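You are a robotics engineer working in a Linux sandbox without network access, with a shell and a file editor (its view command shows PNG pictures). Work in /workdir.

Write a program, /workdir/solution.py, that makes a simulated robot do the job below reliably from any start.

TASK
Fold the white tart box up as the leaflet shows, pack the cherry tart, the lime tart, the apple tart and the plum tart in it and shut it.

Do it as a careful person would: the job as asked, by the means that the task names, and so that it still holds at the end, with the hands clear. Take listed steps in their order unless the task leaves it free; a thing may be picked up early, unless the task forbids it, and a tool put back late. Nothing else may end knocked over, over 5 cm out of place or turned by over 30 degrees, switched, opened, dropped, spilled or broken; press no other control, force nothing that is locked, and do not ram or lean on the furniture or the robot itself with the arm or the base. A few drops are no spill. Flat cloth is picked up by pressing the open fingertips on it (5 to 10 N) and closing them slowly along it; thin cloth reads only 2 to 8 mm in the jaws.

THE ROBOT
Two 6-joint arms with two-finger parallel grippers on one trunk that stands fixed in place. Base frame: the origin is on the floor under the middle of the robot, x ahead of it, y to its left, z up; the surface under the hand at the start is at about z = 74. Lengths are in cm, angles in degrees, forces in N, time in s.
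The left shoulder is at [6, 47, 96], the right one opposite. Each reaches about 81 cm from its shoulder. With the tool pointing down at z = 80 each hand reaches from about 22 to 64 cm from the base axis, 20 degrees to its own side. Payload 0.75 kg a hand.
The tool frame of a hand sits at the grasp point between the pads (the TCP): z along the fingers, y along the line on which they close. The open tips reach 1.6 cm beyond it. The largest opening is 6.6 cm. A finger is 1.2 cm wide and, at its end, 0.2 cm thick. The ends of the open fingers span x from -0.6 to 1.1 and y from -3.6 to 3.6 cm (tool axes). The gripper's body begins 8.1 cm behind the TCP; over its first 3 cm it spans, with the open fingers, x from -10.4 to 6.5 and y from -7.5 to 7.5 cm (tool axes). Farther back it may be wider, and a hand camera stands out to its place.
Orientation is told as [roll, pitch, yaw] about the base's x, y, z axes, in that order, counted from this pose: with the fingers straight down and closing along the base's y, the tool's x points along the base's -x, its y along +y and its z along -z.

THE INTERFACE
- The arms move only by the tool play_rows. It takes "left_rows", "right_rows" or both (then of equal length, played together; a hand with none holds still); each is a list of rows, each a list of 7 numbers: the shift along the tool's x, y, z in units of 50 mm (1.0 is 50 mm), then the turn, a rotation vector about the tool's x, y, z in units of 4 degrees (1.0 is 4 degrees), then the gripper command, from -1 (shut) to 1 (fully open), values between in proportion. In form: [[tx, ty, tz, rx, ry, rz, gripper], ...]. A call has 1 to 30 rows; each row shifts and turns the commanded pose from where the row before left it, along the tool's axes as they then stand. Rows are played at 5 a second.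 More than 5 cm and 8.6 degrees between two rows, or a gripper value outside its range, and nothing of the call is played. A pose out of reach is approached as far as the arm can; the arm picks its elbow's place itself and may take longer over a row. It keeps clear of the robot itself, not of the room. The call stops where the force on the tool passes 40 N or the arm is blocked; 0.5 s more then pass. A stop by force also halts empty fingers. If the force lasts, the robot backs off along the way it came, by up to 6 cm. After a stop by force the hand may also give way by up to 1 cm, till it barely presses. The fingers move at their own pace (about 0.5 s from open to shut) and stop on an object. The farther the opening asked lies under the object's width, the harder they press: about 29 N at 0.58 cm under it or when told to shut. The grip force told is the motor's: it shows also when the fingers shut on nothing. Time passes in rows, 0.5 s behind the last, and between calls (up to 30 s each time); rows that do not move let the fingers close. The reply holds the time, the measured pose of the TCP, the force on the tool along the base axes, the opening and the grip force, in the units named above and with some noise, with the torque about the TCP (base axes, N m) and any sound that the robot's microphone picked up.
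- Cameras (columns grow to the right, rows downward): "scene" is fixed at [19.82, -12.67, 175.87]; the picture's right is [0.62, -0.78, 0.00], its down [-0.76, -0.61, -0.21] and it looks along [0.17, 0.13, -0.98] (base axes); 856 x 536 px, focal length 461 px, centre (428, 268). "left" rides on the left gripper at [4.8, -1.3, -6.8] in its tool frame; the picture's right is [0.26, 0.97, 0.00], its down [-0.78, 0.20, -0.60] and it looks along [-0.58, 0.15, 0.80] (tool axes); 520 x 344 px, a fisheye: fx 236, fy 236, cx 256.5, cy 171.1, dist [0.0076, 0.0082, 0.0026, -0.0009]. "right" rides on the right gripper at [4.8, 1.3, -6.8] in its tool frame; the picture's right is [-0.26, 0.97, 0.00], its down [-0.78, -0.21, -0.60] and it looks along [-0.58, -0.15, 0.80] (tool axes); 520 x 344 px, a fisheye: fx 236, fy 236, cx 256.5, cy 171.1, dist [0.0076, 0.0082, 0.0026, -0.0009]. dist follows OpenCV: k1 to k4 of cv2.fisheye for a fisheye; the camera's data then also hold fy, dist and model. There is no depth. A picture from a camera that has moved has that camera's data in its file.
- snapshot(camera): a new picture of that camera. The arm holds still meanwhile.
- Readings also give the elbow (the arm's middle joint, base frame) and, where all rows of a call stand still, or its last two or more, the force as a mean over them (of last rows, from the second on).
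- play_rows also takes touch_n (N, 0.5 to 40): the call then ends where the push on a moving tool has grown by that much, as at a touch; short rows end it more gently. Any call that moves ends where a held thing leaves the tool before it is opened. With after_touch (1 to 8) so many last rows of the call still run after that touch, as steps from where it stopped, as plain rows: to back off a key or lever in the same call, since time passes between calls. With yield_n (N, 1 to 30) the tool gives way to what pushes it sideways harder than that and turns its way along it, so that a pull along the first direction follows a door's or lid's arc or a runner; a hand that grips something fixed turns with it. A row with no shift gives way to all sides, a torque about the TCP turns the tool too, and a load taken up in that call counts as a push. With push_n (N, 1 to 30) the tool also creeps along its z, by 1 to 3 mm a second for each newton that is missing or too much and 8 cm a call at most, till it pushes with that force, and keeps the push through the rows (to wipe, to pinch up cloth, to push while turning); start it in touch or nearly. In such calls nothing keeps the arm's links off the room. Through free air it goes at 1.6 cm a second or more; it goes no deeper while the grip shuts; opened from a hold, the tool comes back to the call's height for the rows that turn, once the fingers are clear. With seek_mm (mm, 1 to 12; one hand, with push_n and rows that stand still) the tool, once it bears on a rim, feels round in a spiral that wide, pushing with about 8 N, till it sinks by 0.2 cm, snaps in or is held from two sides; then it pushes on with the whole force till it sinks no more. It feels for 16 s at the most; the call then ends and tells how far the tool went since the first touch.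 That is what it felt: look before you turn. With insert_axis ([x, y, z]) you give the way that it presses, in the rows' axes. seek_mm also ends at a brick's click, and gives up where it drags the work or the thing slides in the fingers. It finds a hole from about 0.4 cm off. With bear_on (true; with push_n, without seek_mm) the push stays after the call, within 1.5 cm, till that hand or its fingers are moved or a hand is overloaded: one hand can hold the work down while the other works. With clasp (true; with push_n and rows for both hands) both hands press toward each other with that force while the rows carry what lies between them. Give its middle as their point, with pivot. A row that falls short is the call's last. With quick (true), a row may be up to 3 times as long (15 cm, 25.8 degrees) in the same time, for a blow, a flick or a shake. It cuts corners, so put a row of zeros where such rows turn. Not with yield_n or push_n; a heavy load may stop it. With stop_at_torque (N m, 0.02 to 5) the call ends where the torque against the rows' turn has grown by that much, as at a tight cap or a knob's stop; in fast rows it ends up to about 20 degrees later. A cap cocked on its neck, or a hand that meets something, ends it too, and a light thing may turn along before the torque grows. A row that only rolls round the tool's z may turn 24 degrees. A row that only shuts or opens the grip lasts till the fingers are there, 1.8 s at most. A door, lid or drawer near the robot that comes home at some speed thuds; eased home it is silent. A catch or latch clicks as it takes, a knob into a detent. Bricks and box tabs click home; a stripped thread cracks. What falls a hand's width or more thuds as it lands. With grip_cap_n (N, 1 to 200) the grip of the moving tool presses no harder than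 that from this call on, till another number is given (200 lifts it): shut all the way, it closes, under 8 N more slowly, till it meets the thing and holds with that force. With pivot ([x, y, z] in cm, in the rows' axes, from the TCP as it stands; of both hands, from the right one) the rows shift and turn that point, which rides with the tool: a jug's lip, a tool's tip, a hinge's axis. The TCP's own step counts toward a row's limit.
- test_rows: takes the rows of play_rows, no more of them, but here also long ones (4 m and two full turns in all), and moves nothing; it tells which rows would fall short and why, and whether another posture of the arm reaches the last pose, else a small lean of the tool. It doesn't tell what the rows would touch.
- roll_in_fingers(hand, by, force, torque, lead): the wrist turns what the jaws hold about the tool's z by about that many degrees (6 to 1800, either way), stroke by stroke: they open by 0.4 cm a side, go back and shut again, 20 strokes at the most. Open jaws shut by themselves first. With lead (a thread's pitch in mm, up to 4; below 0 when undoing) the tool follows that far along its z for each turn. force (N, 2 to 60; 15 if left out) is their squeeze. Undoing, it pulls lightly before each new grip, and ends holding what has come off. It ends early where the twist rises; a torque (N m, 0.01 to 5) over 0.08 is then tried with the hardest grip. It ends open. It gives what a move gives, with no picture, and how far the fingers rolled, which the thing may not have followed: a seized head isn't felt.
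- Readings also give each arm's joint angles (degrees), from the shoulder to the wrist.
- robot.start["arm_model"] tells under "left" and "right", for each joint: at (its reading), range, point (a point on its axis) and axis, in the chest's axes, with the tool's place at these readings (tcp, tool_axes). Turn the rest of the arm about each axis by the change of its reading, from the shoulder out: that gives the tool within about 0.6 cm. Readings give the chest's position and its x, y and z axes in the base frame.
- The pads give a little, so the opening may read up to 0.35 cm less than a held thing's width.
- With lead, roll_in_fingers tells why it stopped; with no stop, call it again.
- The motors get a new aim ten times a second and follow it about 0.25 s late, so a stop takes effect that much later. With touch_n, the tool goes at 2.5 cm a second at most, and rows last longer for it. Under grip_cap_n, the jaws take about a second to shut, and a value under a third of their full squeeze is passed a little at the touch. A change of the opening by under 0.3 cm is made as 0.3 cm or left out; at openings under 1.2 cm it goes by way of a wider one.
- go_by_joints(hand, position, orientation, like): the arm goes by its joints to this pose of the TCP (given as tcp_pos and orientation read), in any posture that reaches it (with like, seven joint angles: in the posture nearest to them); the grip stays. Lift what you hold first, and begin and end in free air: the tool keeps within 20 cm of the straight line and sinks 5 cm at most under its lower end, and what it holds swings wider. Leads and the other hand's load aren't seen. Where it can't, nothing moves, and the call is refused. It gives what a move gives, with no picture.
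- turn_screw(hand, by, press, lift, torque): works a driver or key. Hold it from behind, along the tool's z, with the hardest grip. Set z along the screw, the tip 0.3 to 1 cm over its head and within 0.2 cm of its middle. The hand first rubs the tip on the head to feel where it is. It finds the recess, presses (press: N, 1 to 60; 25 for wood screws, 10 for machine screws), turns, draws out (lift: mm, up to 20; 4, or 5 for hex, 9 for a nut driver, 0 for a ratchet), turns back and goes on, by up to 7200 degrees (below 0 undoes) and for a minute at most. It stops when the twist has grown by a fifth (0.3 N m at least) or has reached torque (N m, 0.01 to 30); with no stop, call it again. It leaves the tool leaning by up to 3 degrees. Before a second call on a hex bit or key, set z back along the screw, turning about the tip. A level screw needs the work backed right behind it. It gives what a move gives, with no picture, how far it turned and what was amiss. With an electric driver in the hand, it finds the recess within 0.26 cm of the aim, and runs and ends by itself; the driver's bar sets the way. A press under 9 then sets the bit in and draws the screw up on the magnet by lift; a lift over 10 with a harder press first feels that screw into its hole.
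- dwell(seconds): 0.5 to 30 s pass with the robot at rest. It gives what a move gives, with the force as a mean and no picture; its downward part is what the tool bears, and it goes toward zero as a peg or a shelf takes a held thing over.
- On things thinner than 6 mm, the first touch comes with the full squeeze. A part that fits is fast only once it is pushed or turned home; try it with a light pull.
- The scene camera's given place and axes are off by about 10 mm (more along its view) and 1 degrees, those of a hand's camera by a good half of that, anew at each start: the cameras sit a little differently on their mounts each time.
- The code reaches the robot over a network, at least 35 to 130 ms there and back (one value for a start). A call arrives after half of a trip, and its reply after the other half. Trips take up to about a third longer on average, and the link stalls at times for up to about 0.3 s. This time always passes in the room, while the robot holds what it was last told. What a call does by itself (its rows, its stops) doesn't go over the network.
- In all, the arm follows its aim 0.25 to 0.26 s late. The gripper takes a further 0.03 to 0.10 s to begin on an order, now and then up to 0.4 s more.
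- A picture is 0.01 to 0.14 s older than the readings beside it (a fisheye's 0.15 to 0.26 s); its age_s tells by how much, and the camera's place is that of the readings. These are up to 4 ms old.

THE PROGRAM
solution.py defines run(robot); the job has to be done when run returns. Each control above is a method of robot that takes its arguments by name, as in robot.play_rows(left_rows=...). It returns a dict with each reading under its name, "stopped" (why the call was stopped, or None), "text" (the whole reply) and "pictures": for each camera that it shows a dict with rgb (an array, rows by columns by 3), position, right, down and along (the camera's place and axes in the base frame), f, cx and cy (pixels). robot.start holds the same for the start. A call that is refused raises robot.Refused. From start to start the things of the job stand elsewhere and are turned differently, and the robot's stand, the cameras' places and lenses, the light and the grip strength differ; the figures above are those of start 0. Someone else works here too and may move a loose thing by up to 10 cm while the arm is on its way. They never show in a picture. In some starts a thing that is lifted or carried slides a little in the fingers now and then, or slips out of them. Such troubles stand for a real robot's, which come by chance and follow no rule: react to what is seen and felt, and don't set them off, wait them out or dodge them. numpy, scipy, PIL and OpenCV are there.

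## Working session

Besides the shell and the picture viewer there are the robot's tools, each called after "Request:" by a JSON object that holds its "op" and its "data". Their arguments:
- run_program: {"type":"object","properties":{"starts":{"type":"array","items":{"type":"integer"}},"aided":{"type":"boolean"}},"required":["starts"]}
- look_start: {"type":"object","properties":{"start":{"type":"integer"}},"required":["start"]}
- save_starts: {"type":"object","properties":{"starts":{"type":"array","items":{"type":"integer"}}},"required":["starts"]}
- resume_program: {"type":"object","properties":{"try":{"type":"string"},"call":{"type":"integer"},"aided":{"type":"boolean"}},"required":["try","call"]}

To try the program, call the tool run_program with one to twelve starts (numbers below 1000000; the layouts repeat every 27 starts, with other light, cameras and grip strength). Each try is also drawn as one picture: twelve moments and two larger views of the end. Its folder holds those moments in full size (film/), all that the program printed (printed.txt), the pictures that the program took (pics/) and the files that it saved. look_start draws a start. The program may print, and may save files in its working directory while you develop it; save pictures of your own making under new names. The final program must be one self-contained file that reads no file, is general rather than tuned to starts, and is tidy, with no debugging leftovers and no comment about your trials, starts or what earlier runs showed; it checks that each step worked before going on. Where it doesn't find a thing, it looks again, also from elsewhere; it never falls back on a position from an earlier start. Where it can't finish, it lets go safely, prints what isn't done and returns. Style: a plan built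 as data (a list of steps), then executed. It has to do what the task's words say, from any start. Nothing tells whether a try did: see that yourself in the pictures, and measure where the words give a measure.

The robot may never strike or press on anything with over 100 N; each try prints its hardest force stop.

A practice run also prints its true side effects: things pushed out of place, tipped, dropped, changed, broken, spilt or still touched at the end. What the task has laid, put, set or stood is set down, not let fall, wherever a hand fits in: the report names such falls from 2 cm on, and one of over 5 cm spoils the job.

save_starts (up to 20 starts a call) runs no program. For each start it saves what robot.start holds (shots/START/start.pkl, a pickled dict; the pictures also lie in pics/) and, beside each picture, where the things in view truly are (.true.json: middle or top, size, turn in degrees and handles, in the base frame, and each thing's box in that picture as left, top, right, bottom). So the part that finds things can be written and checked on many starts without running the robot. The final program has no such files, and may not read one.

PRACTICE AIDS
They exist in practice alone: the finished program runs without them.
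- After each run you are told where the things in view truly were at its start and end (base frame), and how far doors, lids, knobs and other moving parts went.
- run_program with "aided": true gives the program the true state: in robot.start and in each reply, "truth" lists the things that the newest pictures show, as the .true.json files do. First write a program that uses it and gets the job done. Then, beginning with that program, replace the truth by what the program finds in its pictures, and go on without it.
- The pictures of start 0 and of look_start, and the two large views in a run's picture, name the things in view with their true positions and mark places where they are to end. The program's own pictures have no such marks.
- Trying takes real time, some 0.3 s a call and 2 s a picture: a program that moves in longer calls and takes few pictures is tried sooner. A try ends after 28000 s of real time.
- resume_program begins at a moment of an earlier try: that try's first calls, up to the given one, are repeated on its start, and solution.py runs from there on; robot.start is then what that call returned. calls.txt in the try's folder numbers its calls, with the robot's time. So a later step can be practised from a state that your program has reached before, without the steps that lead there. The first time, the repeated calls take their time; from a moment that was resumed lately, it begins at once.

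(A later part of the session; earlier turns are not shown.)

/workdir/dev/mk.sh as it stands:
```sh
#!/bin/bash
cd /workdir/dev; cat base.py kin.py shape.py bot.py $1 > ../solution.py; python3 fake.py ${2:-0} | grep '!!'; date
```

```bash
cd /workdir/src && ls && cat mk.sh && cat a_geo.py b_arm.py
```

```text
a_geo.py
b_arm.py
c_see.py
cal.pkl
d_job.py
e_ops.py
fake.py
lg.py
mk.sh
sn.py
t10.py
t11.py
t12.py
t13.py
t14.py
t15.py
t5.py
t6.py
t7.py
t8.py
t9.py
util.py
x1.py
x2.py
x3.py
x4.py
x5.py
x6.py
x7.py
x8.py
z_dev.py
#!/bin/bash
# mk.sh EXP START : library + harness + experiment -> solution.py, then a dry run
cd /workdir/src; cat [a-y]_*.py z_dev.py $1 | grep -v '# dev$' > ../solution.py; [ -n "$2" ] && python3 fake.py $2 | grep -e '!!' -e Error; date
import re

import cv2
import numpy as np
from scipy.linalg import block_diag
from scipy.spatial.transform import Rotation

TABLE = 74.0
CARD = 0.3
X, Y, Z = np.eye(3)
TOOL_DOWN = np.diag([-1.0, 1.0, -1.0])


# ---------------------------------------------------------------- geometry

def unit(v):
    return np.asarray(v, float) / np.linalg.norm(v)


def sin(deg):
    return np.sin(np.radians(deg))


def cos(deg):
    return np.cos(np.radians(deg))


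def expm(v):
    return Rotation.from_rotvec(v).as_matrix()


def logm(R):
    return Rotation.from_matrix(R).as_rotvec()


def rot(axis, deg):
    x, y, z = unit(axis)
    K = np.array([[0, -z, y], [z, 0, -x], [-y, x, 0]])
    return np.eye(3) + sin(deg) * K + (1 - cos(deg)) * K @ K


def heading(deg):
    return np.array([cos(deg), sin(deg), 0.0])


def tool(along, closing):
    """Axes of a tool whose fingers point `along` and close as nearly as can be along `closing`."""
    z = unit(along)
    y = unit(closing - z * np.dot(closing, z))
    return np.c_[np.cross(y, z), y, z]


class Camera:
    """A picture with the place and the lens it was taken with."""

    def __init__(self, picture):
        self.rgb = picture['rgb']
        self.at = np.array(picture['position'], float)
        axes = np.c_[picture['right'], picture['down'], picture['along']]
        self.R = Rotation.from_matrix(axes).as_matrix()
        self.f = np.array([picture['f'], picture.get('fy') or picture['f']], float)
        self.centre = np.array([picture['cx'], picture['cy']], float)
        self.fisheye = picture.get('model') == 'fisheye'
        self.dist = picture.get('dist')

    def stretch(self, angle):
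        return 1 + sum(k * angle ** (2 * i + 2) for i, k in enumerate(self.dist))

    def project(self, points):
        q = (np.asarray(points, float) - self.at) @ self.R
        if not self.fisheye:
            return self.centre + self.f * q[..., :2] / np.maximum(q[..., 2:], 1e-3)
        r = np.linalg.norm(q[..., :2], axis=-1, keepdims=True) + 1e-9
        angle = np.arctan2(r, q[..., 2:])
        return self.centre + self.f * q[..., :2] / r * angle * self.stretch(angle)

    def rays(self, pixels):
        q = (np.asarray(pixels, float) - self.centre) / self.f
        r = np.linalg.norm(q, axis=-1, keepdims=True) + 1e-9
        angle = r if self.fisheye else np.arctan(r)
        for _ in range(4 if self.fisheye else 0):
            angle = r / self.stretch(angle)
        return np.concatenate([q / r * np.sin(angle), np.cos(angle)], -1) @ self.R.T

    def on_level(self, pixels, z):
        d = self.rays(pixels)
        return self.at + d * (z - self.at[2]) / np.minimum(d[..., 2:], -1e-3)


def sample(image, pixels):
    """The image at these (rows, columns, 2) pixel places; zero outside it."""
    pixels = np.asarray(pixels, np.float32)
    return cv2.remap(image, pixels[..., 0], pixels[..., 1], cv2.INTER_LINEAR)


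# ---------------------------------------------------------------- the box

def both_sides(half):
    return half + [(-u, v) for u, v in half[::-1]]


def blank_panels():
    """name: (parent, point on the crease, way from the crease to the free edge, convex outline).

    Places are (u, v) on the flat blank, from the middle of the floor; v runs toward the front wall.
    """
    panels = {
        'floor': (None, None, None, both_sides([(8.15, -8.15), (8.15, 8.15)])),
        'front': ('floor', (0, 8.15), (0, 1), both_sides([(8.15, 8.15), (8.15, 13.3)])),
        'rim': ('front', (0, 13.3), (0, 1), both_sides([(7.9, 13.3), (7.9, 13.9)])),
        'inner': ('rim', (0, 13.9), (0, 1), both_sides([(7.9, 13.9), (7.6, 18.88)])),
        'back': ('floor', (0, -8.15), (0, -1), both_sides([(8.15, -13.25), (8.15, -8.15)])),
        'lid': ('back', (0, -13.25), (0, -1), both_sides([(7.65, -28.5), (7.65, -13.25)])),
        'flap': ('lid', (0, -28.5), (0, -1), both_sides([(6.05, -32.7), (7.3, -28.5)])),
    }
    side = [(8.15, -7.8), (13.3, -7.8), (13.3, 7.8), (8.15, 7.8)]
    ear = [(8.45, 7.8), (13.13, 7.8), (13.13, 11.7), (12.15, 13.72), (8.45, 13.72)]
    wing = [(7.65, -13.6), (9.3, -14.6), (10.75, -16.2), (12.08, -18.7), (12.08, -26.1), (7.65, -27.9)]
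    tab = [(2.86, 18.8), (6.1, 18.8), (6.1, 19.2), (2.86, 19.2)]
    for s, sign in (('+', 1), ('-', -1)):
        panels['side' + s] = ('floor', (8.15 * sign, 0), (sign, 0), [(u * sign, v) for u, v in side])
        panels['wing' + s] = ('lid', (7.65 * sign, -21), (sign, 0), [(u * sign, v) for u, v in wing])
        panels['tab' + s] = ('inner', (4.5 * sign, 18.8), (0, 1), [(u * sign, v) for u, v in tab])
        for end, way in (('front', 1), ('back', -1)):
            outline = [(u * sign, v * way) for u, v in ear]
            panels[f'{end} ear{s}'] = ('side' + s, (10.8 * sign, 7.8 * way), (0, way), outline)
    return panels


PANELS = blank_panels()
CREASES = list(PANELS)[1:]


def carried_by(name):
    """The creases between the floor and this panel."""
    return [] if name == 'floor' else carried_by(PANELS[name][0]) + [name]


class Slab:
    """A panel of the flat blank: the planes that bound it, and points round its outline."""

    def __init__(self, name):
        outline = np.c_[PANELS[name][3], np.zeros(len(PANELS[name][3]))]
        creases = [PANELS[other][1:3] for other in CREASES if name in (other, PANELS[other][0])]
        normals, limits, white, points, outward = [Z, -Z], [CARD, 0.0], [True, True], [], []
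        for a, b in zip(outline, np.roll(outline, -1, axis=0)):
            normal = unit(np.cross(b - a, Z))
            normal *= np.sign(normal @ (a - outline.mean(axis=0)))
            normals.append(normal)
            limits.append(normal @ a)
            white.append(any(abs(((a + b)[:2] / 2 - at) @ way) < 0.01 for at, way in creases))
            count = max(int(np.linalg.norm(b - a) / 0.5), 1)
            points += [a + (b - a) * (i + 0.5) / count for i in range(count)]
            outward += [normal] * count
        self.normals, self.limits, self.white = np.array(normals), np.array(limits), np.array(white)
        self.points, self.outward = np.array(points), np.array(outward)


SLABS = {name: Slab(name) for name in PANELS}


class Box:
    """Where the box lies, and how far each crease is folded (degrees)."""

    def __init__(self, x, y, yaw, fold=None):
        self.x, self.y, self.yaw = x, y, yaw
        self.fold = {name: 0.0 for name in CREASES} | (fold or {})

    def but(self, fold):
        return Box(self.x, self.y, self.yaw, self.fold | fold)

    @property
    def R(self):
        return rot(Z, self.yaw)

    def point(self, u, v, z=0.0):
        return np.array([self.x, self.y, TABLE]) + self.R @ [u, v, z]

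    def frames(self):
        """For each panel, the turn and the shift that take it from the flat blank into the room."""
        frames = {'floor': (self.R, self.point(0, 0))}
        for name in CREASES:
            parent, crease, way, _ = PANELS[name]
            R, t = frames[parent]
            pivot = np.array([*crease, CARD / 2])
            turn = rot(np.cross([*way, 0], Z), self.fold[name])
            frames[name] = (R @ turn, t + R @ (pivot - turn @ pivot))
        return frames

    def trace(self, origin, rays, names=PANELS):
        """How far each ray runs before it meets a panel, and whether it meets white there or a cut edge."""
        frames = self.frames()
        depth, white = np.full(len(rays), np.inf), np.zeros(len(rays), bool)
        for name in names:
            (R, t), slab = frames[name], SLABS[name]
            closing = (slab.normals @ R.T) @ rays.T + 1e-12
            reach = (slab.limits - slab.normals @ R.T @ (origin - t))[:, None] / closing
            entries = np.where(closing < 0, reach, 0)
            enter = entries.max(axis=0)
            hit = (enter < np.where(closing > 0, reach, np.inf).min(axis=0)) & (enter < depth)
            depth[hit], white[hit] = enter[hit], slab.white[entries[:, hit].argmax(axis=0)]
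        return depth, white

    def distance(self, points, names=PANELS):
        """How far each point is from these panels, or a little less."""
        return np.min([((points - t) @ R @ SLABS[name].normals.T - SLABS[name].limits).max(axis=1)
                       for name, (R, t) in self.frames().items() if name in names], axis=0)
from a_geo import *  # dev


# ---------------------------------------------------------------- the arms

UPPER_ARM, FOREARM, HAND, CRANK = 30.59, 30.0, 19.97, 11.3
WIDE = 6.6
GIVE = 0.01 / np.array([1.2, 4.3, 3.2, 0.45, 1.2, 0.3])    # degrees per N cm
STICTION = np.array([0.22, 0.58, 0.46, 0.11, 0.1, 0.32])    # degrees
SAG = np.array([0, 0.0233, 0.022, 0.16, 0.13, 0])    # degrees per cm that the hand's weight hangs out
SHOULDER = {'left': np.array([6.0, 47.0, 96.0]), 'right': np.array([6.0, -47.0, 96.0])}
OTHER = {'left': 'right', 'right': 'left'}


def joints_for(side, p, R):
    """Waist, upper arm and forearm (both from upright), forearm roll, wrist pitch and wrist roll, in degrees."""
    wrist = p - HAND * R[:, 2] - SHOULDER[side]
    d = min(np.linalg.norm(wrist), UPPER_ARM + FOREARM - 0.01)
    waist = np.degrees(np.arctan2(wrist[1], wrist[0]))
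    upper = np.degrees(np.arctan2(np.hypot(*wrist[:2]), wrist[2])
                       - np.arccos((UPPER_ARM ** 2 + d * d - FOREARM ** 2) / (2 * UPPER_ARM * d)))
    elbow = 180 - np.degrees(np.arccos((UPPER_ARM ** 2 + FOREARM ** 2 - d * d) / (2 * UPPER_ARM * FOREARM)))
    M = (rot(Z, waist) @ rot(Y, upper + elbow)).T @ R
    hand = np.degrees([np.arctan2(M[1, 2], M[0, 2]), np.arccos(np.clip(M[2, 2], -1, 1)), np.arctan2(M[2, 1], -M[2, 0])])
    return np.r_[waist, upper, elbow, hand]


def chain(side, q):
    """The tool's place and axes at these joint angles, and how it moves with each joint (cm, radians)."""
    p, R, axes = SHOULDER[side], np.eye(3), []
    for angle, axis, length in zip(q, (Z, Y, Y, Z, Y, Z), (0, UPPER_ARM, FOREARM, 0, 0, HAND)):
        axes.append((R @ axis, p))
        R = R @ rot(axis, angle)
        p = p + length * R[:, 2]
    return p, R, np.array([np.r_[np.cross(axis, p - at), axis] for axis, at in axes]).T


def hand_spheres(p, R, width):
    """Balls that hold the hand: middles and radii. The first six are the ends of the fingers."""
    finger = ((1.2, 0.2, 0.5), (0, 0.4, 0.7), (-1.5, 0.7, 0.9), (-3, 1.0, 1.2), (-5, 1.4, 1.6), (-7, 1.7, 1.9))
    balls = [[0.35, s * (width / 2 + out), z, r] for z, out, r in finger for s in (-1, 1)]
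    balls += [[0, y, -9.5, 1.9] for y in range(-6, 7, 2)]
    balls += [[0, 0, z, 3.6] for z in (-12, -15, -18, -21)]
    balls += [[-8, 0, -9.8, 2.8], [-5, 0, -11.5, 2.0], [4.8, 0, -8, 2.2], [4.5, 0, -10, 2.2]]
    balls = np.array(balls)
    return p + balls[:, :3] @ R.T, balls[:, 3]


def hand_gap(one, two):
    (P, r), (Q, s) = hand_spheres(*one), hand_spheres(*two)
    return (np.linalg.norm(P[:, None] - Q, axis=2) - r[:, None] - s).min()


def ease(side, p, R):
    """How far this pose lies inside the arm's limits, in about centimetres; below zero it is not to be used."""
    q = joints_for(side, p, R)
    reach = np.linalg.norm(p - HAND * R[:, 2] - SHOULDER[side])
    middles, radii = hand_spheres(p, R, WIDE)
    off_body = (np.maximum(middles[:, 0] - 17.5, middles[:, 2] - 84) - radii).min()
    return min(59.6 - reach, (80 - q[1]) / 3, (123 - q[4]) / 3, (q[4] - 12) / 3, (170 - abs(q[5])) / 3,
               (168 - abs(q[3])) / 3, off_body)


class Failed(Exception):
    """A step did not do what it should."""


class Stopped(Failed):
    """A move was stopped before its end."""


class Pose:
    """A point `tip` of the tool (tool axes) is to be at `point`, pushing on the room with `push` (N)."""

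    def __init__(self, point, R, tip=(0, 0, 1.6), width=None, push=(0, 0, 0), rows=1, swing=False):
        self.R, self.tip, self.push = R, np.array(tip, float), np.array(push, float)
        self.p = np.array(point, float) - R @ self.tip
        self.width, self.rows, self.swing = width, rows, swing


class Arm:
    """One arm: turns poses in the room into rows, allowing for its soft joints and for what its readings miss."""

    def __init__(self, side, reply):
        self.side = side
        self.width = WIDE
        self.slack = np.zeros(6)
        self.errors = np.zeros(15)    # joint zeros, shoulder's shift, camera's shift and turn on its mount
        self.spread = np.diag(np.r_[1.0, 0.6, 0.6, 3.5, 1.5, 0.6, [0.45] * 3, [0.6] * 3, [0.6] * 3] ** 2)
        self.read(reply)
        self.restart()

    def read(self, reply):
        self.p = np.array(reply[self.side + '_tcp_pos'], float)
        self.R = Rotation.from_euler('xyz', reply[self.side + '_orientation'], degrees=True).as_matrix() @ TOOL_DOWN
        self.opening = reply[self.side + '_width']
        self.force = np.array(reply[self.side + '_wrist_force'], float)
        self.torque = np.array(reply[self.side + '_torque'], float)
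        self.joints = reply[self.side + '_joint angles']

    def true_pose(self, p=None, R=None, errors=None):
        """Where the tool really is when it is read to be at this pose (the present one if none is given)."""
        errors = self.errors if errors is None else errors
        q = joints_for(self.side, *((self.p, self.R) if p is None else (p, R)))
        p, R, _ = chain(self.side, q + errors[:6])
        return p + errors[6:9], R

    def camera_pose(self, camera, p, R, errors):
        """Where a camera that was read at `camera`, with the tool at (p, R), really was."""
        at, axes = self.true_pose(p, R, errors)
        return (at + axes @ (R.T @ (camera[0] - p) + errors[9:12]),
                axes @ expm(np.radians(errors[12:])) @ R.T @ camera[1])

    def restart(self):
        """Go on from where the arm is read to be."""
        self.aim = self.p, self.R
        self.want = self.true_pose()
        self.push = np.zeros(3)

    def route(self, poses, step, turn):
        """One (place, axes, opening, tip, push) for each row on the way through these poses."""
        (p0, R0), push0, width, way = self.want, self.push, self.width, []
        for pose in poses:
            width = width if pose.width is None else pose.width
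            a, b = p0 + R0 @ pose.tip, pose.p + pose.R @ pose.tip
            if pose.swing:
                q0, q1 = joints_for(self.side, p0, R0), joints_for(self.side, pose.p, pose.R)
                marks = [chain(self.side, q0 + (q1 - q0) * t)[:2] for t in np.linspace(0, 1, 7)]
                marks = [(p + R @ pose.tip, R) for p, R in marks]
                for (point, _), z in zip(marks, np.linspace(a[2], b[2], 7)):
                    point[2] = max(point[2], z)
                marks[0], marks[-1] = (a, R0), (b, pose.R)
            else:
                marks = [(a, R0), (b, pose.R)]
            legs = [(a, b - a, Ra, logm(Ra.T @ Rb)) for (a, Ra), (b, Rb) in zip(marks, marks[1:])]
            needs = np.cumsum([0] + [max(np.linalg.norm(d) / step, np.degrees(np.linalg.norm(r)) / turn, 1e-6)
                                     for _, d, _, r in legs])
            count = max(pose.rows, int(np.ceil(needs[-1])))
            for share in np.arange(1, count + 1) / count:
                at = np.interp(share * needs[-1], needs, np.arange(len(needs)))
                k = min(int(at), len(legs) - 1)
                start, shift, R, turned = legs[k]
                R = R @ expm(turned * (at - k))
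                way.append((start + shift * (at - k) - R @ pose.tip, R, width, pose.tip,
                            push0 + (pose.push - push0) * share))
            p0, R0, push0 = pose.p, pose.R, pose.push
        return way

    def row(self, p, R, width, tip, push):
        """The row that takes the tool to this pose."""
        q, before = (joints_for(self.side, at - self.errors[6:9], axes) for at, axes in ((p, R), self.want))
        self.slack = np.clip(self.slack + (q - before) / 0.12, -1, 1)
        self.want, self.push, self.width = (p, R), push, width
        levers = chain(self.side, q)[2].T
        give = GIVE * (levers @ np.r_[push, np.cross(R @ tip, push)])
        sag = SAG * (levers @ np.r_[-Z, np.cross(17 * R[:, 2], Z)])
        p, R, _ = chain(self.side, q - self.errors[:6] + give - sag + STICTION * self.slack)
        at, axes = self.aim
        shift, turn = axes.T @ (p - at), np.degrees(logm(axes.T @ R))
        over = max(1, np.linalg.norm(shift) / 4.95, np.linalg.norm(turn) / 8.5)
        shift, turn = shift / over, turn / over
        self.aim = at + axes @ shift, axes @ expm(np.radians(turn))
        return [float(v) for v in (*shift / 5, *turn / 4, np.clip(2 * width / WIDE - 1, -1, 1))]


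class Arms:
    """Both arms of the robot."""

    def __init__(self, robot):
        self.robot = robot
        self.arm = {side: Arm(side, robot.start) for side in SHOULDER}

    def __getitem__(self, side):
        return self.arm[side]

    def go(self, poses, step=3.5, turn=7.0, rest=0, folding=True, **options):
        """Move the hands named in `poses` through their poses together."""
        ways = {side: self[side].route(way, step, turn) for side, way in poses.items()}
        first, count = 0, max(len(way) for way in ways.values()) + rest
        while first < count:
            span = range(first, min(first + 30, count))
            rows = {side + '_rows': [self[side].row(*way[min(i, len(way) - 1)]) for i in span]
                    for side, way in ways.items()}
            reply = self.robot.play_rows(**rows, **options)
            for arm in self.arm.values():
                arm.read(reply)
            stopped = reply['stopped'] or ('a pose is out of reach' if 'out of reach' in reply['text'] else '')
            if folding and 'left the tool' in stopped:    # card that gives way in the jaws feels like a lost load
                first += int(re.search(r'row (\d+)', stopped)[1])
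                for side in ways:
                    self[side].aim = self[side].p, self[side].R
            elif stopped:
                for arm in self.arm.values():
                    arm.restart()
                raise Stopped(stopped)
            else:
                first = span.stop

    def anchor(self, side):
        """Tell an arm in free air its pose outright, so that the rows after it start from a known command."""
        arm = self[side]
        p, R = arm.aim
        orientation = Rotation.from_matrix(R @ TOOL_DOWN).as_euler('xyz', degrees=True)
        arm.read(self.robot.go_by_joints(hand=side, position=p.tolist(), orientation=orientation.tolist(),
                                         like=arm.joints))
```

```bash
cd /workdir/src && cat c_see.py d_job.py
```

```text
from b_arm import *  # dev


# ---------------------------------------------------------------- seeing the box

class Stand:
    """The stand of the scene camera, which sits a little off its given place."""

    def __init__(self):
        self.errors = np.zeros(6)
        self.spread = np.diag(np.r_[[1.3] * 3, [1.2] * 3] ** 2)

    @staticmethod
    def camera_pose(camera, p, R, errors):
        return camera[0] + errors[:3], expm(np.radians(errors[3:])) @ camera[1]


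class View(Camera):
    """A picture sorted into white card and brown wood, seen from where its carrier really holds the camera.

    `own` is what is left for this picture alone: a shift, a turn and the pixels by which white spills over.
    """

    OWN_DOUBT = np.r_[[0.06] * 3, [0.002] * 3, 0.5]

    def __init__(self, picture, carrier):
        super().__init__(picture)
        rgb = cv2.GaussianBlur(self.rgb.astype(np.float32), (0, 0), 0.7)
        red, self.blue = rgb[..., 0], np.ascontiguousarray(rgb[..., 2])
        ratio = (self.blue + 2) / (red + 2)
        plain = np.abs(rgb[..., 1] - (red + self.blue) / 2) < 0.12 * red + 6
        self.card = np.clip((ratio - 0.55) / 0.15, 0, 1) * np.clip((self.blue - 45) / 25, 0, 1) * plain
        self.wood = np.clip((0.6 - ratio) / 0.12, 0, 1) * np.clip((red - 35) / 25, 0, 1)
        self.carrier = carrier
        self.read = (self.at, self.R), getattr(carrier, 'p', None), getattr(carrier, 'R', None)
        self.place(carrier.errors, np.zeros(7))
        nudged = [carrier.camera_pose(*self.read, carrier.errors + 0.01 * e) for e in np.eye(len(carrier.errors))]
        self.by_errors = np.array([np.r_[at - self.at, logm(R @ self.R.T)] for at, R in nudged]).T / 0.01

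    def place(self, errors, own):
        at, R = self.carrier.camera_pose(*self.read, errors)
        self.own, self.at, self.R = own, at + own[:3], expm(own[3:6]) @ R

    def outline(self, box):
        """Points of the box at which white should end in this picture, their pixels, normals and panels."""
        frames = box.frames()
        points, outward, owner = [], [], []
        for index, (name, slab) in enumerate(SLABS.items()):
            R, t = frames[name]
            face = CARD if (self.at - t) @ R[:, 2] > CARD / 2 else 0.0
            points.append((slab.points + face * Z) @ R.T + t)
            outward.append(np.c_[slab.outward @ R.T, np.cross(slab.outward, Z) @ R.T])
            owner += [index] * len(slab.points)
        points, outward, owner = np.vstack(points), np.vstack(outward), np.array(owner)
        pixels = self.project(points)
        tangent = self.project(points + 0.05 * outward[:, 3:]) - pixels
        normals = tangent[:, ::-1] * [1, -1] / (np.linalg.norm(tangent, axis=1, keepdims=True) + 1e-9)
        away = self.project(points + 0.05 * outward[:, :3]) - pixels
        normals *= np.sign((normals * away).sum(axis=1, keepdims=True))
        keep = ((pixels > 4) & (pixels < np.array(self.blue.shape[::-1]) - 5)).all(axis=1)
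        points, pixels, normals, owner = points[keep], pixels[keep], normals[keep], owner[keep]
        probes = self.rays(np.vstack([pixels + k * normals for k in (-0.05, -2, 0.5, 2)]))
        depth, white = (a.reshape(4, -1) for a in box.trace(self.at, probes))
        seen = np.abs(depth[0] - np.linalg.norm(points - self.at, axis=1)) < 0.5
        keep = seen & white[1] & ~white[2] & ~white[3]
        return points[keep], pixels[keep], normals[keep], owner[keep]

    def find_edges(self, pixels, normals, reach):
        """How many pixels out along each normal white gives way to brown, and how clearly."""
        steps = np.arange(-reach - 3, reach + 8)
        lines = pixels[:, None] + steps[:, None] * normals[:, None]
        blue, card, wood = (sample(image, lines) for image in (self.blue, self.card, self.wood))
        n = 2 * reach + 1
        drop = blue[:, :-2] - blue[:, 2:]
        brown = np.max([wood[:, k:k + n] for k in range(4, 10)], axis=0)
        clear = np.clip(drop[:, 2:2 + n] / (blue[:, 1:1 + n] + 20), 0, 1) * card[:, 1:1 + n] * brown
        peak = (drop[:, 2:2 + n] >= drop[:, 1:1 + n]) & (drop[:, 2:2 + n] >= drop[:, 3:3 + n])
        best = (clear * peak * np.exp(-(steps[3:3 + n] / reach) ** 2)).argmax(axis=1)
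        rows = np.arange(len(best))
        a, b, c = (drop[rows, best + k] for k in (1, 2, 3))
        offset = best - reach + np.clip((a - c) / (2 * (a - 2 * b + c) - 1e-6), -0.5, 0.5)
        return offset, (clear * peak)[rows, best] > 0.15


def fit(box, views, doubt, reaches=(30, 20, 14, 9, 6, 4, 3, 3), learn=False):
    """The box that lays its outline best on the pictures, and the share of that outline that was found.

    doubt: how far 'place' (cm), 'yaw' and each named crease (degrees) may be from what `box` says.
    With learn, a good fit also teaches the arms and the stand their errors.
    """
    names = [name for name in CREASES if doubt.get(name)]
    moved = np.array([[name in carried_by(panel) for name in names] for panel in PANELS], float)
    carriers = list(dict.fromkeys(view.carrier for view in views))
    means = ([np.r_[box.x, box.y, box.yaw, [box.fold[name] for name in names]]]
             + [carrier.errors for carrier in carriers] + [np.zeros(7) for _ in views])
    spreads = ([np.diag(np.r_[doubt['place'], doubt['place'], doubt['yaw'], [doubt[name] for name in names]] ** 2.0)]
               + [carrier.spread for carrier in carriers] + [np.diag(View.OWN_DOUBT ** 2) for _ in views])
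    ends = np.cumsum([len(mean) for mean in means])
    part = {key: slice(end - len(mean), end) for key, mean, end in zip(['box'] + carriers + views, means, ends)}
    start, firmness = np.concatenate(means), np.linalg.inv(block_diag(*spreads))
    state = start
    for reach in reaches:
        H, g = firmness.copy(), firmness @ (start - state)
        frames, found, expected = box.frames(), 0, 0
        for view in views:
            view.place(state[part[view.carrier]], state[part[view]])
            points, pixels, normals, owner = view.outline(box)
            if len(points) < 5:
                continue
            offset, clear = view.find_edges(pixels, normals, reach if view.fisheye else max(reach // 2, 3))
            offset -= view.own[6]
            slope = np.stack([((view.project(points + 0.01 * e) - pixels) * normals).sum(axis=1) / 0.01
                              for e in (X, Y, Z)], axis=1)
            J = np.zeros((len(points), len(state)))
            J[:, :2] = slope[:, :2]
            J[:, 2] = np.radians(np.cross(points - box.point(0, 0), slope)[:, 2])
            for j, name in enumerate(names):
                (R, t), (_, crease, way, _) = frames[name], PANELS[name]
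                lever = points - (R @ [*crease, CARD / 2] + t)
                J[:, 3 + j] = np.radians(np.cross(lever, slope) @ R @ np.cross([*way, 0], Z)) * moved[owner, j]
            by_camera = np.c_[-slope, -np.cross(points - view.at, slope)]
            J[:, part[view]] = np.c_[by_camera, np.ones(len(points))]
            J[:, part[view.carrier]] = by_camera @ view.by_errors
            scale = reach / 4 if view.fisheye else max(reach / 8, 0.6)
            weight = clear / (1 + (offset / scale) ** 2) / (2 * scale) ** 2
            H += J.T @ (J * weight[:, None])
            g += J.T @ (offset * weight)
            bare = (sample(view.card + view.wood, [pixels - 3 * normals, pixels + 3 * normals]) > 0.5).all(axis=0)
            found += (bare & clear & (np.abs(offset) < 2)).sum()
            expected += bare.sum()
        state = state + np.linalg.solve(H, g)
        box = Box(*state[:3], box.fold | dict(zip(names, state[3:])))
    share, spread = found / max(expected, 40), np.linalg.inv(H)
    for view in views:
        view.place(state[part[view.carrier]], state[part[view]])
    if learn and share > 0.6:
        for carrier in carriers:
            carrier.errors, carrier.spread = state[part[carrier]], spread[part[carrier], part[carrier]]
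    return box, share


def search(box, view, turns, within):
    """The place on the table, and the one of these yaws, at which the box's shape matches the picture best."""
    cell, half = 0.5, 36
    ticks = np.arange(-half, half + cell, cell)
    wide = np.arange(-half - within, half + within + cell, cell)

    def ground(steps):
        x, y = np.meshgrid(box.x + steps, box.y + steps, indexing='ij')
        return np.stack([x, y, np.full_like(x, TABLE)], axis=-1)

    seen = sample(view.card - view.wood, view.project(ground(wide)))
    rays = (ground(ticks) - view.at).reshape(-1, 3)
    best = (-np.inf, box)
    for yaw in turns:
        turned = Box(box.x, box.y, yaw, box.fold)
        shape = turned.trace(view.at, rays)[1].reshape(len(ticks), -1).astype(np.float32)
        ring = cv2.dilate(shape, np.ones((9, 9))) - shape
        score = cv2.matchTemplate(seen, shape - ring, cv2.TM_CCORR)
        i, j = np.unravel_index(score.argmax(), score.shape)
        if score[i, j] > best[0]:
            best = score[i, j], Box(box.x - within + i * cell, box.y - within + j * cell, yaw, box.fold)
    return best[1]


def scan(box, views, names, angles):
    """The box with these creases all at the one of these angles that matches the pictures best."""
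    moving = [panel for panel in PANELS if set(names) & set(carried_by(panel))]
    trials = [box.but(dict.fromkeys(names, angle)) for angle in angles]
    scores = np.zeros(len(trials))
    corners = np.vstack([SLABS[panel].points[::4] @ R.T + t for trial in trials[::3] + trials[-1:]
                         for panel, (R, t) in trial.frames().items() if panel in moving])
    for view in views:
        pixels = view.project(corners)
        low = np.maximum(pixels.min(axis=0) - 6, 0)
        high = np.minimum(pixels.max(axis=0) + 6, np.array(view.blue.shape[::-1]) - 1)
        if (high - low).min() < 4:
            continue
        pitch = max(np.sqrt(np.prod(high - low) / 5000), 1)
        pixels = np.stack(np.meshgrid(*(np.arange(a, b, pitch) for a, b in zip(low, high))), axis=-1)
        ahead = view.on_level(pixels, TABLE)[..., 0]
        evidence = (sample(view.card, pixels) * ((ahead > 27) & (ahead < 62)) - sample(view.wood, pixels)).ravel()
        rays = view.rays(pixels).reshape(-1, 3)
        rest_depth, rest_white = box.trace(view.at, rays, [panel for panel in PANELS if panel not in moving])
        for k, trial in enumerate(trials):
            depth, white = trial.trace(view.at, rays, moving)
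            scores[k] += evidence[np.where(depth < rest_depth, white, rest_white)].sum() * pitch ** 2
    return trials[scores.argmax()]
from c_see import *  # dev
log = print  # dev


# ---------------------------------------------------------------- looking and getting about

TIP_X, TIP_HALF, TIP_Z = 0.45, 0.5, 1.6
SIGN = {'left': 1, 'right': -1}


def facing(camera_heading, lean_heading=0.0, lean=0.0):
    """Tool axes with the hand's camera tipped toward one heading and the fingers leaning toward another."""
    return rot(heading(lean_heading - 90), lean) @ rot(Z, camera_heading) @ TOOL_DOWN


def fingertip(R, finger=0, width=0.0):
    """The lowest place of a finger's end (finger: +1 or -1 along the tool's y, 0 for between them)."""
    return np.array([TIP_X - TIP_HALF * np.clip(R[2, 0] / 0.05, -1, 1), finger * width / 2, TIP_Z])


def raised(pose, z):
    """The same pose with the TCP no lower than z."""
    return Pose(np.r_[pose.p[:2], max(pose.p[2], z)], pose.R, (0, 0, 0), pose.width)


class Stance:
    """A way to hold the hand, in the box's axes: where its camera looks, and where and how far its fingers lean."""

    def __init__(self, box, look, toward=0.0, lean=0.0):
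        self.box, self.R = box, facing(box.yaw + look, box.yaw + toward, lean)

    def at(self, u, v, z, width, finger=(0, 0, 0), push=(0, 0, 0), command=None, rows=1):
        """The end of the finger on the side `finger` (or the place between the two) is at (u, v, z)."""
        which = np.sign(np.round(self.R[:, 1] @ self.box.R @ finger, 3))
        return Pose(self.box.point(u, v, z), self.R, fingertip(self.R, which, width),
                    width if command is None else command, self.box.R @ push, rows)


class Job:
    """The robot, and what it knows of the box."""

    def __init__(self, robot):
        self.robot = robot
        self.arms = Arms(robot)
        self.stand = Stand()
        self.box = None

    def hand(self, end):
        """The hand that is nearer to the box's front (end = 1) or to its lid (end = -1)."""
        return 'left' if end * cos(self.box.yaw) > 0 else 'right'

    @property
    def near(self):
        """The sign of u on the robot's side of the box."""
        return -np.sign(cos(self.box.yaw))

    def view(self, camera):
        picture = self.robot.snapshot(camera=camera)['pictures'][camera]
        return View(picture, self.stand if camera == 'scene' else self.arms[camera])

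    def look(self, cameras, scans=()):
        """Bring the box up to date from new pictures. scans: (creases, angles to try) for what may have moved far."""
        views = [self.view(camera) for camera in cameras]
        doubt = {name: 1.5 for name, angle in self.box.fold.items() if abs(angle) > 2} | {'place': 1.5, 'yaw': 3}
        doubt |= {name: 6 for names, _ in scans for name in names}
        box = self.box
        for reaches in ((24, 16, 10, 6), (10, 6, 4, 3, 3)):
            for names, angles in scans:
                box = scan(box, views, names, angles)
            box, share = fit(box, views, doubt, reaches)
        log('   SEE', np.array([box.x, box.y, box.yaw]), {k: round(float(v), 1) for k, v in box.fold.items() if abs(v) > .9}, round(share, 2))  # log
        self.box = box
        return share

    def room(self, side, way):
        """The least room that a hand has on its way, from the box and from the other hand."""
        other = self.arms[OTHER[side]]
        least = np.inf
        for p, R, width, *_ in way:
            middles, radii = hand_spheres(p, R, width)
            least = min(least, (self.box.distance(middles) - radii).min(),
                        hand_gap((p, R, width), (*other.want, other.width)) - 1, ease(side, p, R) + 2)
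        return least

    def way_to(self, side, pose):
        """Poses that take a hand to `pose` over whatever is in between."""
        arm = self.arms[side]
        here = Pose(*arm.want, (0, 0, 0))
        best = (-np.inf, None)
        for z in TABLE + np.array([8, 11, 14, 18, 22, 27]):
            up, over = raised(here, z), raised(pose, z)
            over.swing = True
            way = ([up] if here.p[2] < z - 0.5 else []) + [over]
            room = self.room(side, arm.route(way, 3, 10)[int(max(z - here.p[2], 0) / 3):])
            way += [pose] if pose.p[2] < z else []
            if room > best[0] + 0.3:
                best = room, way
            if room > 1.5:
                break
        return best[1]

    def travel(self, **poses):
        self.arms.go({side: self.way_to(side, pose) for side, pose in poses.items()}, step=4.5, turn=8, rest=2)

    def let_go(self):
        """Open both hands, lift them from wherever they are, and take up their commands anew."""
        for side, arm in self.arms.arm.items():
            for _ in range(3):
                here = Pose(*arm.want, (0, 0, 0), min(arm.opening + 1.2, WIDE), rows=2)
                back = Pose(here.p, here.R, (0, 0, 4), here.width)
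                try:
                    self.arms.go({side: [here, back, raised(back, TABLE + 13)]}, step=1, rest=2)
                    self.arms.anchor(side)
                    break
                except (Stopped, self.robot.Refused):
                    arm.restart()

    def parked(self, side):
        """Out of the other hand's way, with the box in view."""
        point = np.array([27, 31 * SIGN[side], TABLE + 20])
        toward = self.box.point(0, 0) - point
        return Pose(point, facing(np.degrees(np.arctan2(toward[1], toward[0]))), width=WIDE)

    def park(self, *sides):
        poses = {side: self.parked(side) for side in sides}
        poses = {side: pose for side, pose in poses.items() if np.linalg.norm(pose.p - self.arms[side].want[0]) > 2}
        if poses:
            self.travel(**poses)

    def survey(self, scans=()):
        """Look at the box from above both of its ends."""
        self.travel(**{self.hand(end): Stance(self.box, -90 * end, -90 * end, 10).at(2 * self.near, 11 * end, 13, WIDE)
                       for end in (1, -1)})
        return self.look(SIGN, scans)


def attempt(job, step, *arguments):
    """Carry out a step; where it is stopped or fails, let go and take it up again from what is then seen."""
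    for tries_left in (3, 2, 1, 0):
        try:
            return step(job, *arguments)
        except Failed as trouble:
            log('   RETRY', trouble)  # log
            job.let_go()
            if not tries_left or not isinstance(trouble, Stopped):
                raise


def find_box(job):
    """Find the flat blank, and learn from it where the hands and the cameras really are."""
    pictures = job.robot.start['pictures']
    views = [View(pictures['scene'], job.stand)] + [View(pictures[side], job.arms[side]) for side in SIGN]
    doubt = {'place': 3, 'yaw': 6}
    job.box, _ = fit(search(Box(45, 2, 0), views[0], range(-90, 270, 6), 16), views[:1], doubt)
    middle = np.clip(job.box.point(0, -6)[1], -6, 6)
    for side in SIGN:
        job.arms.anchor(side)
    for x, y, z, camera, lean_heading, lean in ((33, 15, 11, -15, 0, 0), (44, 13, 9, -80, 0, 30),
                                                (37, 14, 9, -100, 180, 25), (48, 15, 11, -165, -45, 15)):
        job.travel(**{side: Pose([x, middle + y * sign, TABLE + z], facing(camera * sign, lean_heading * sign, lean))
                      for side, sign in SIGN.items()})
        views += [job.view(side) for side in SIGN]
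    job.box, share = fit(job.box, views, doubt, (40, 30, 30, 20, 20, 14, 9, 6, 4, 3, 3), learn=True)
    log('   CAL', np.array([job.box.x, job.box.y, job.box.yaw]), round(share, 2), *(job.arms[h].errors.round(1) for h in SIGN))  # log
```

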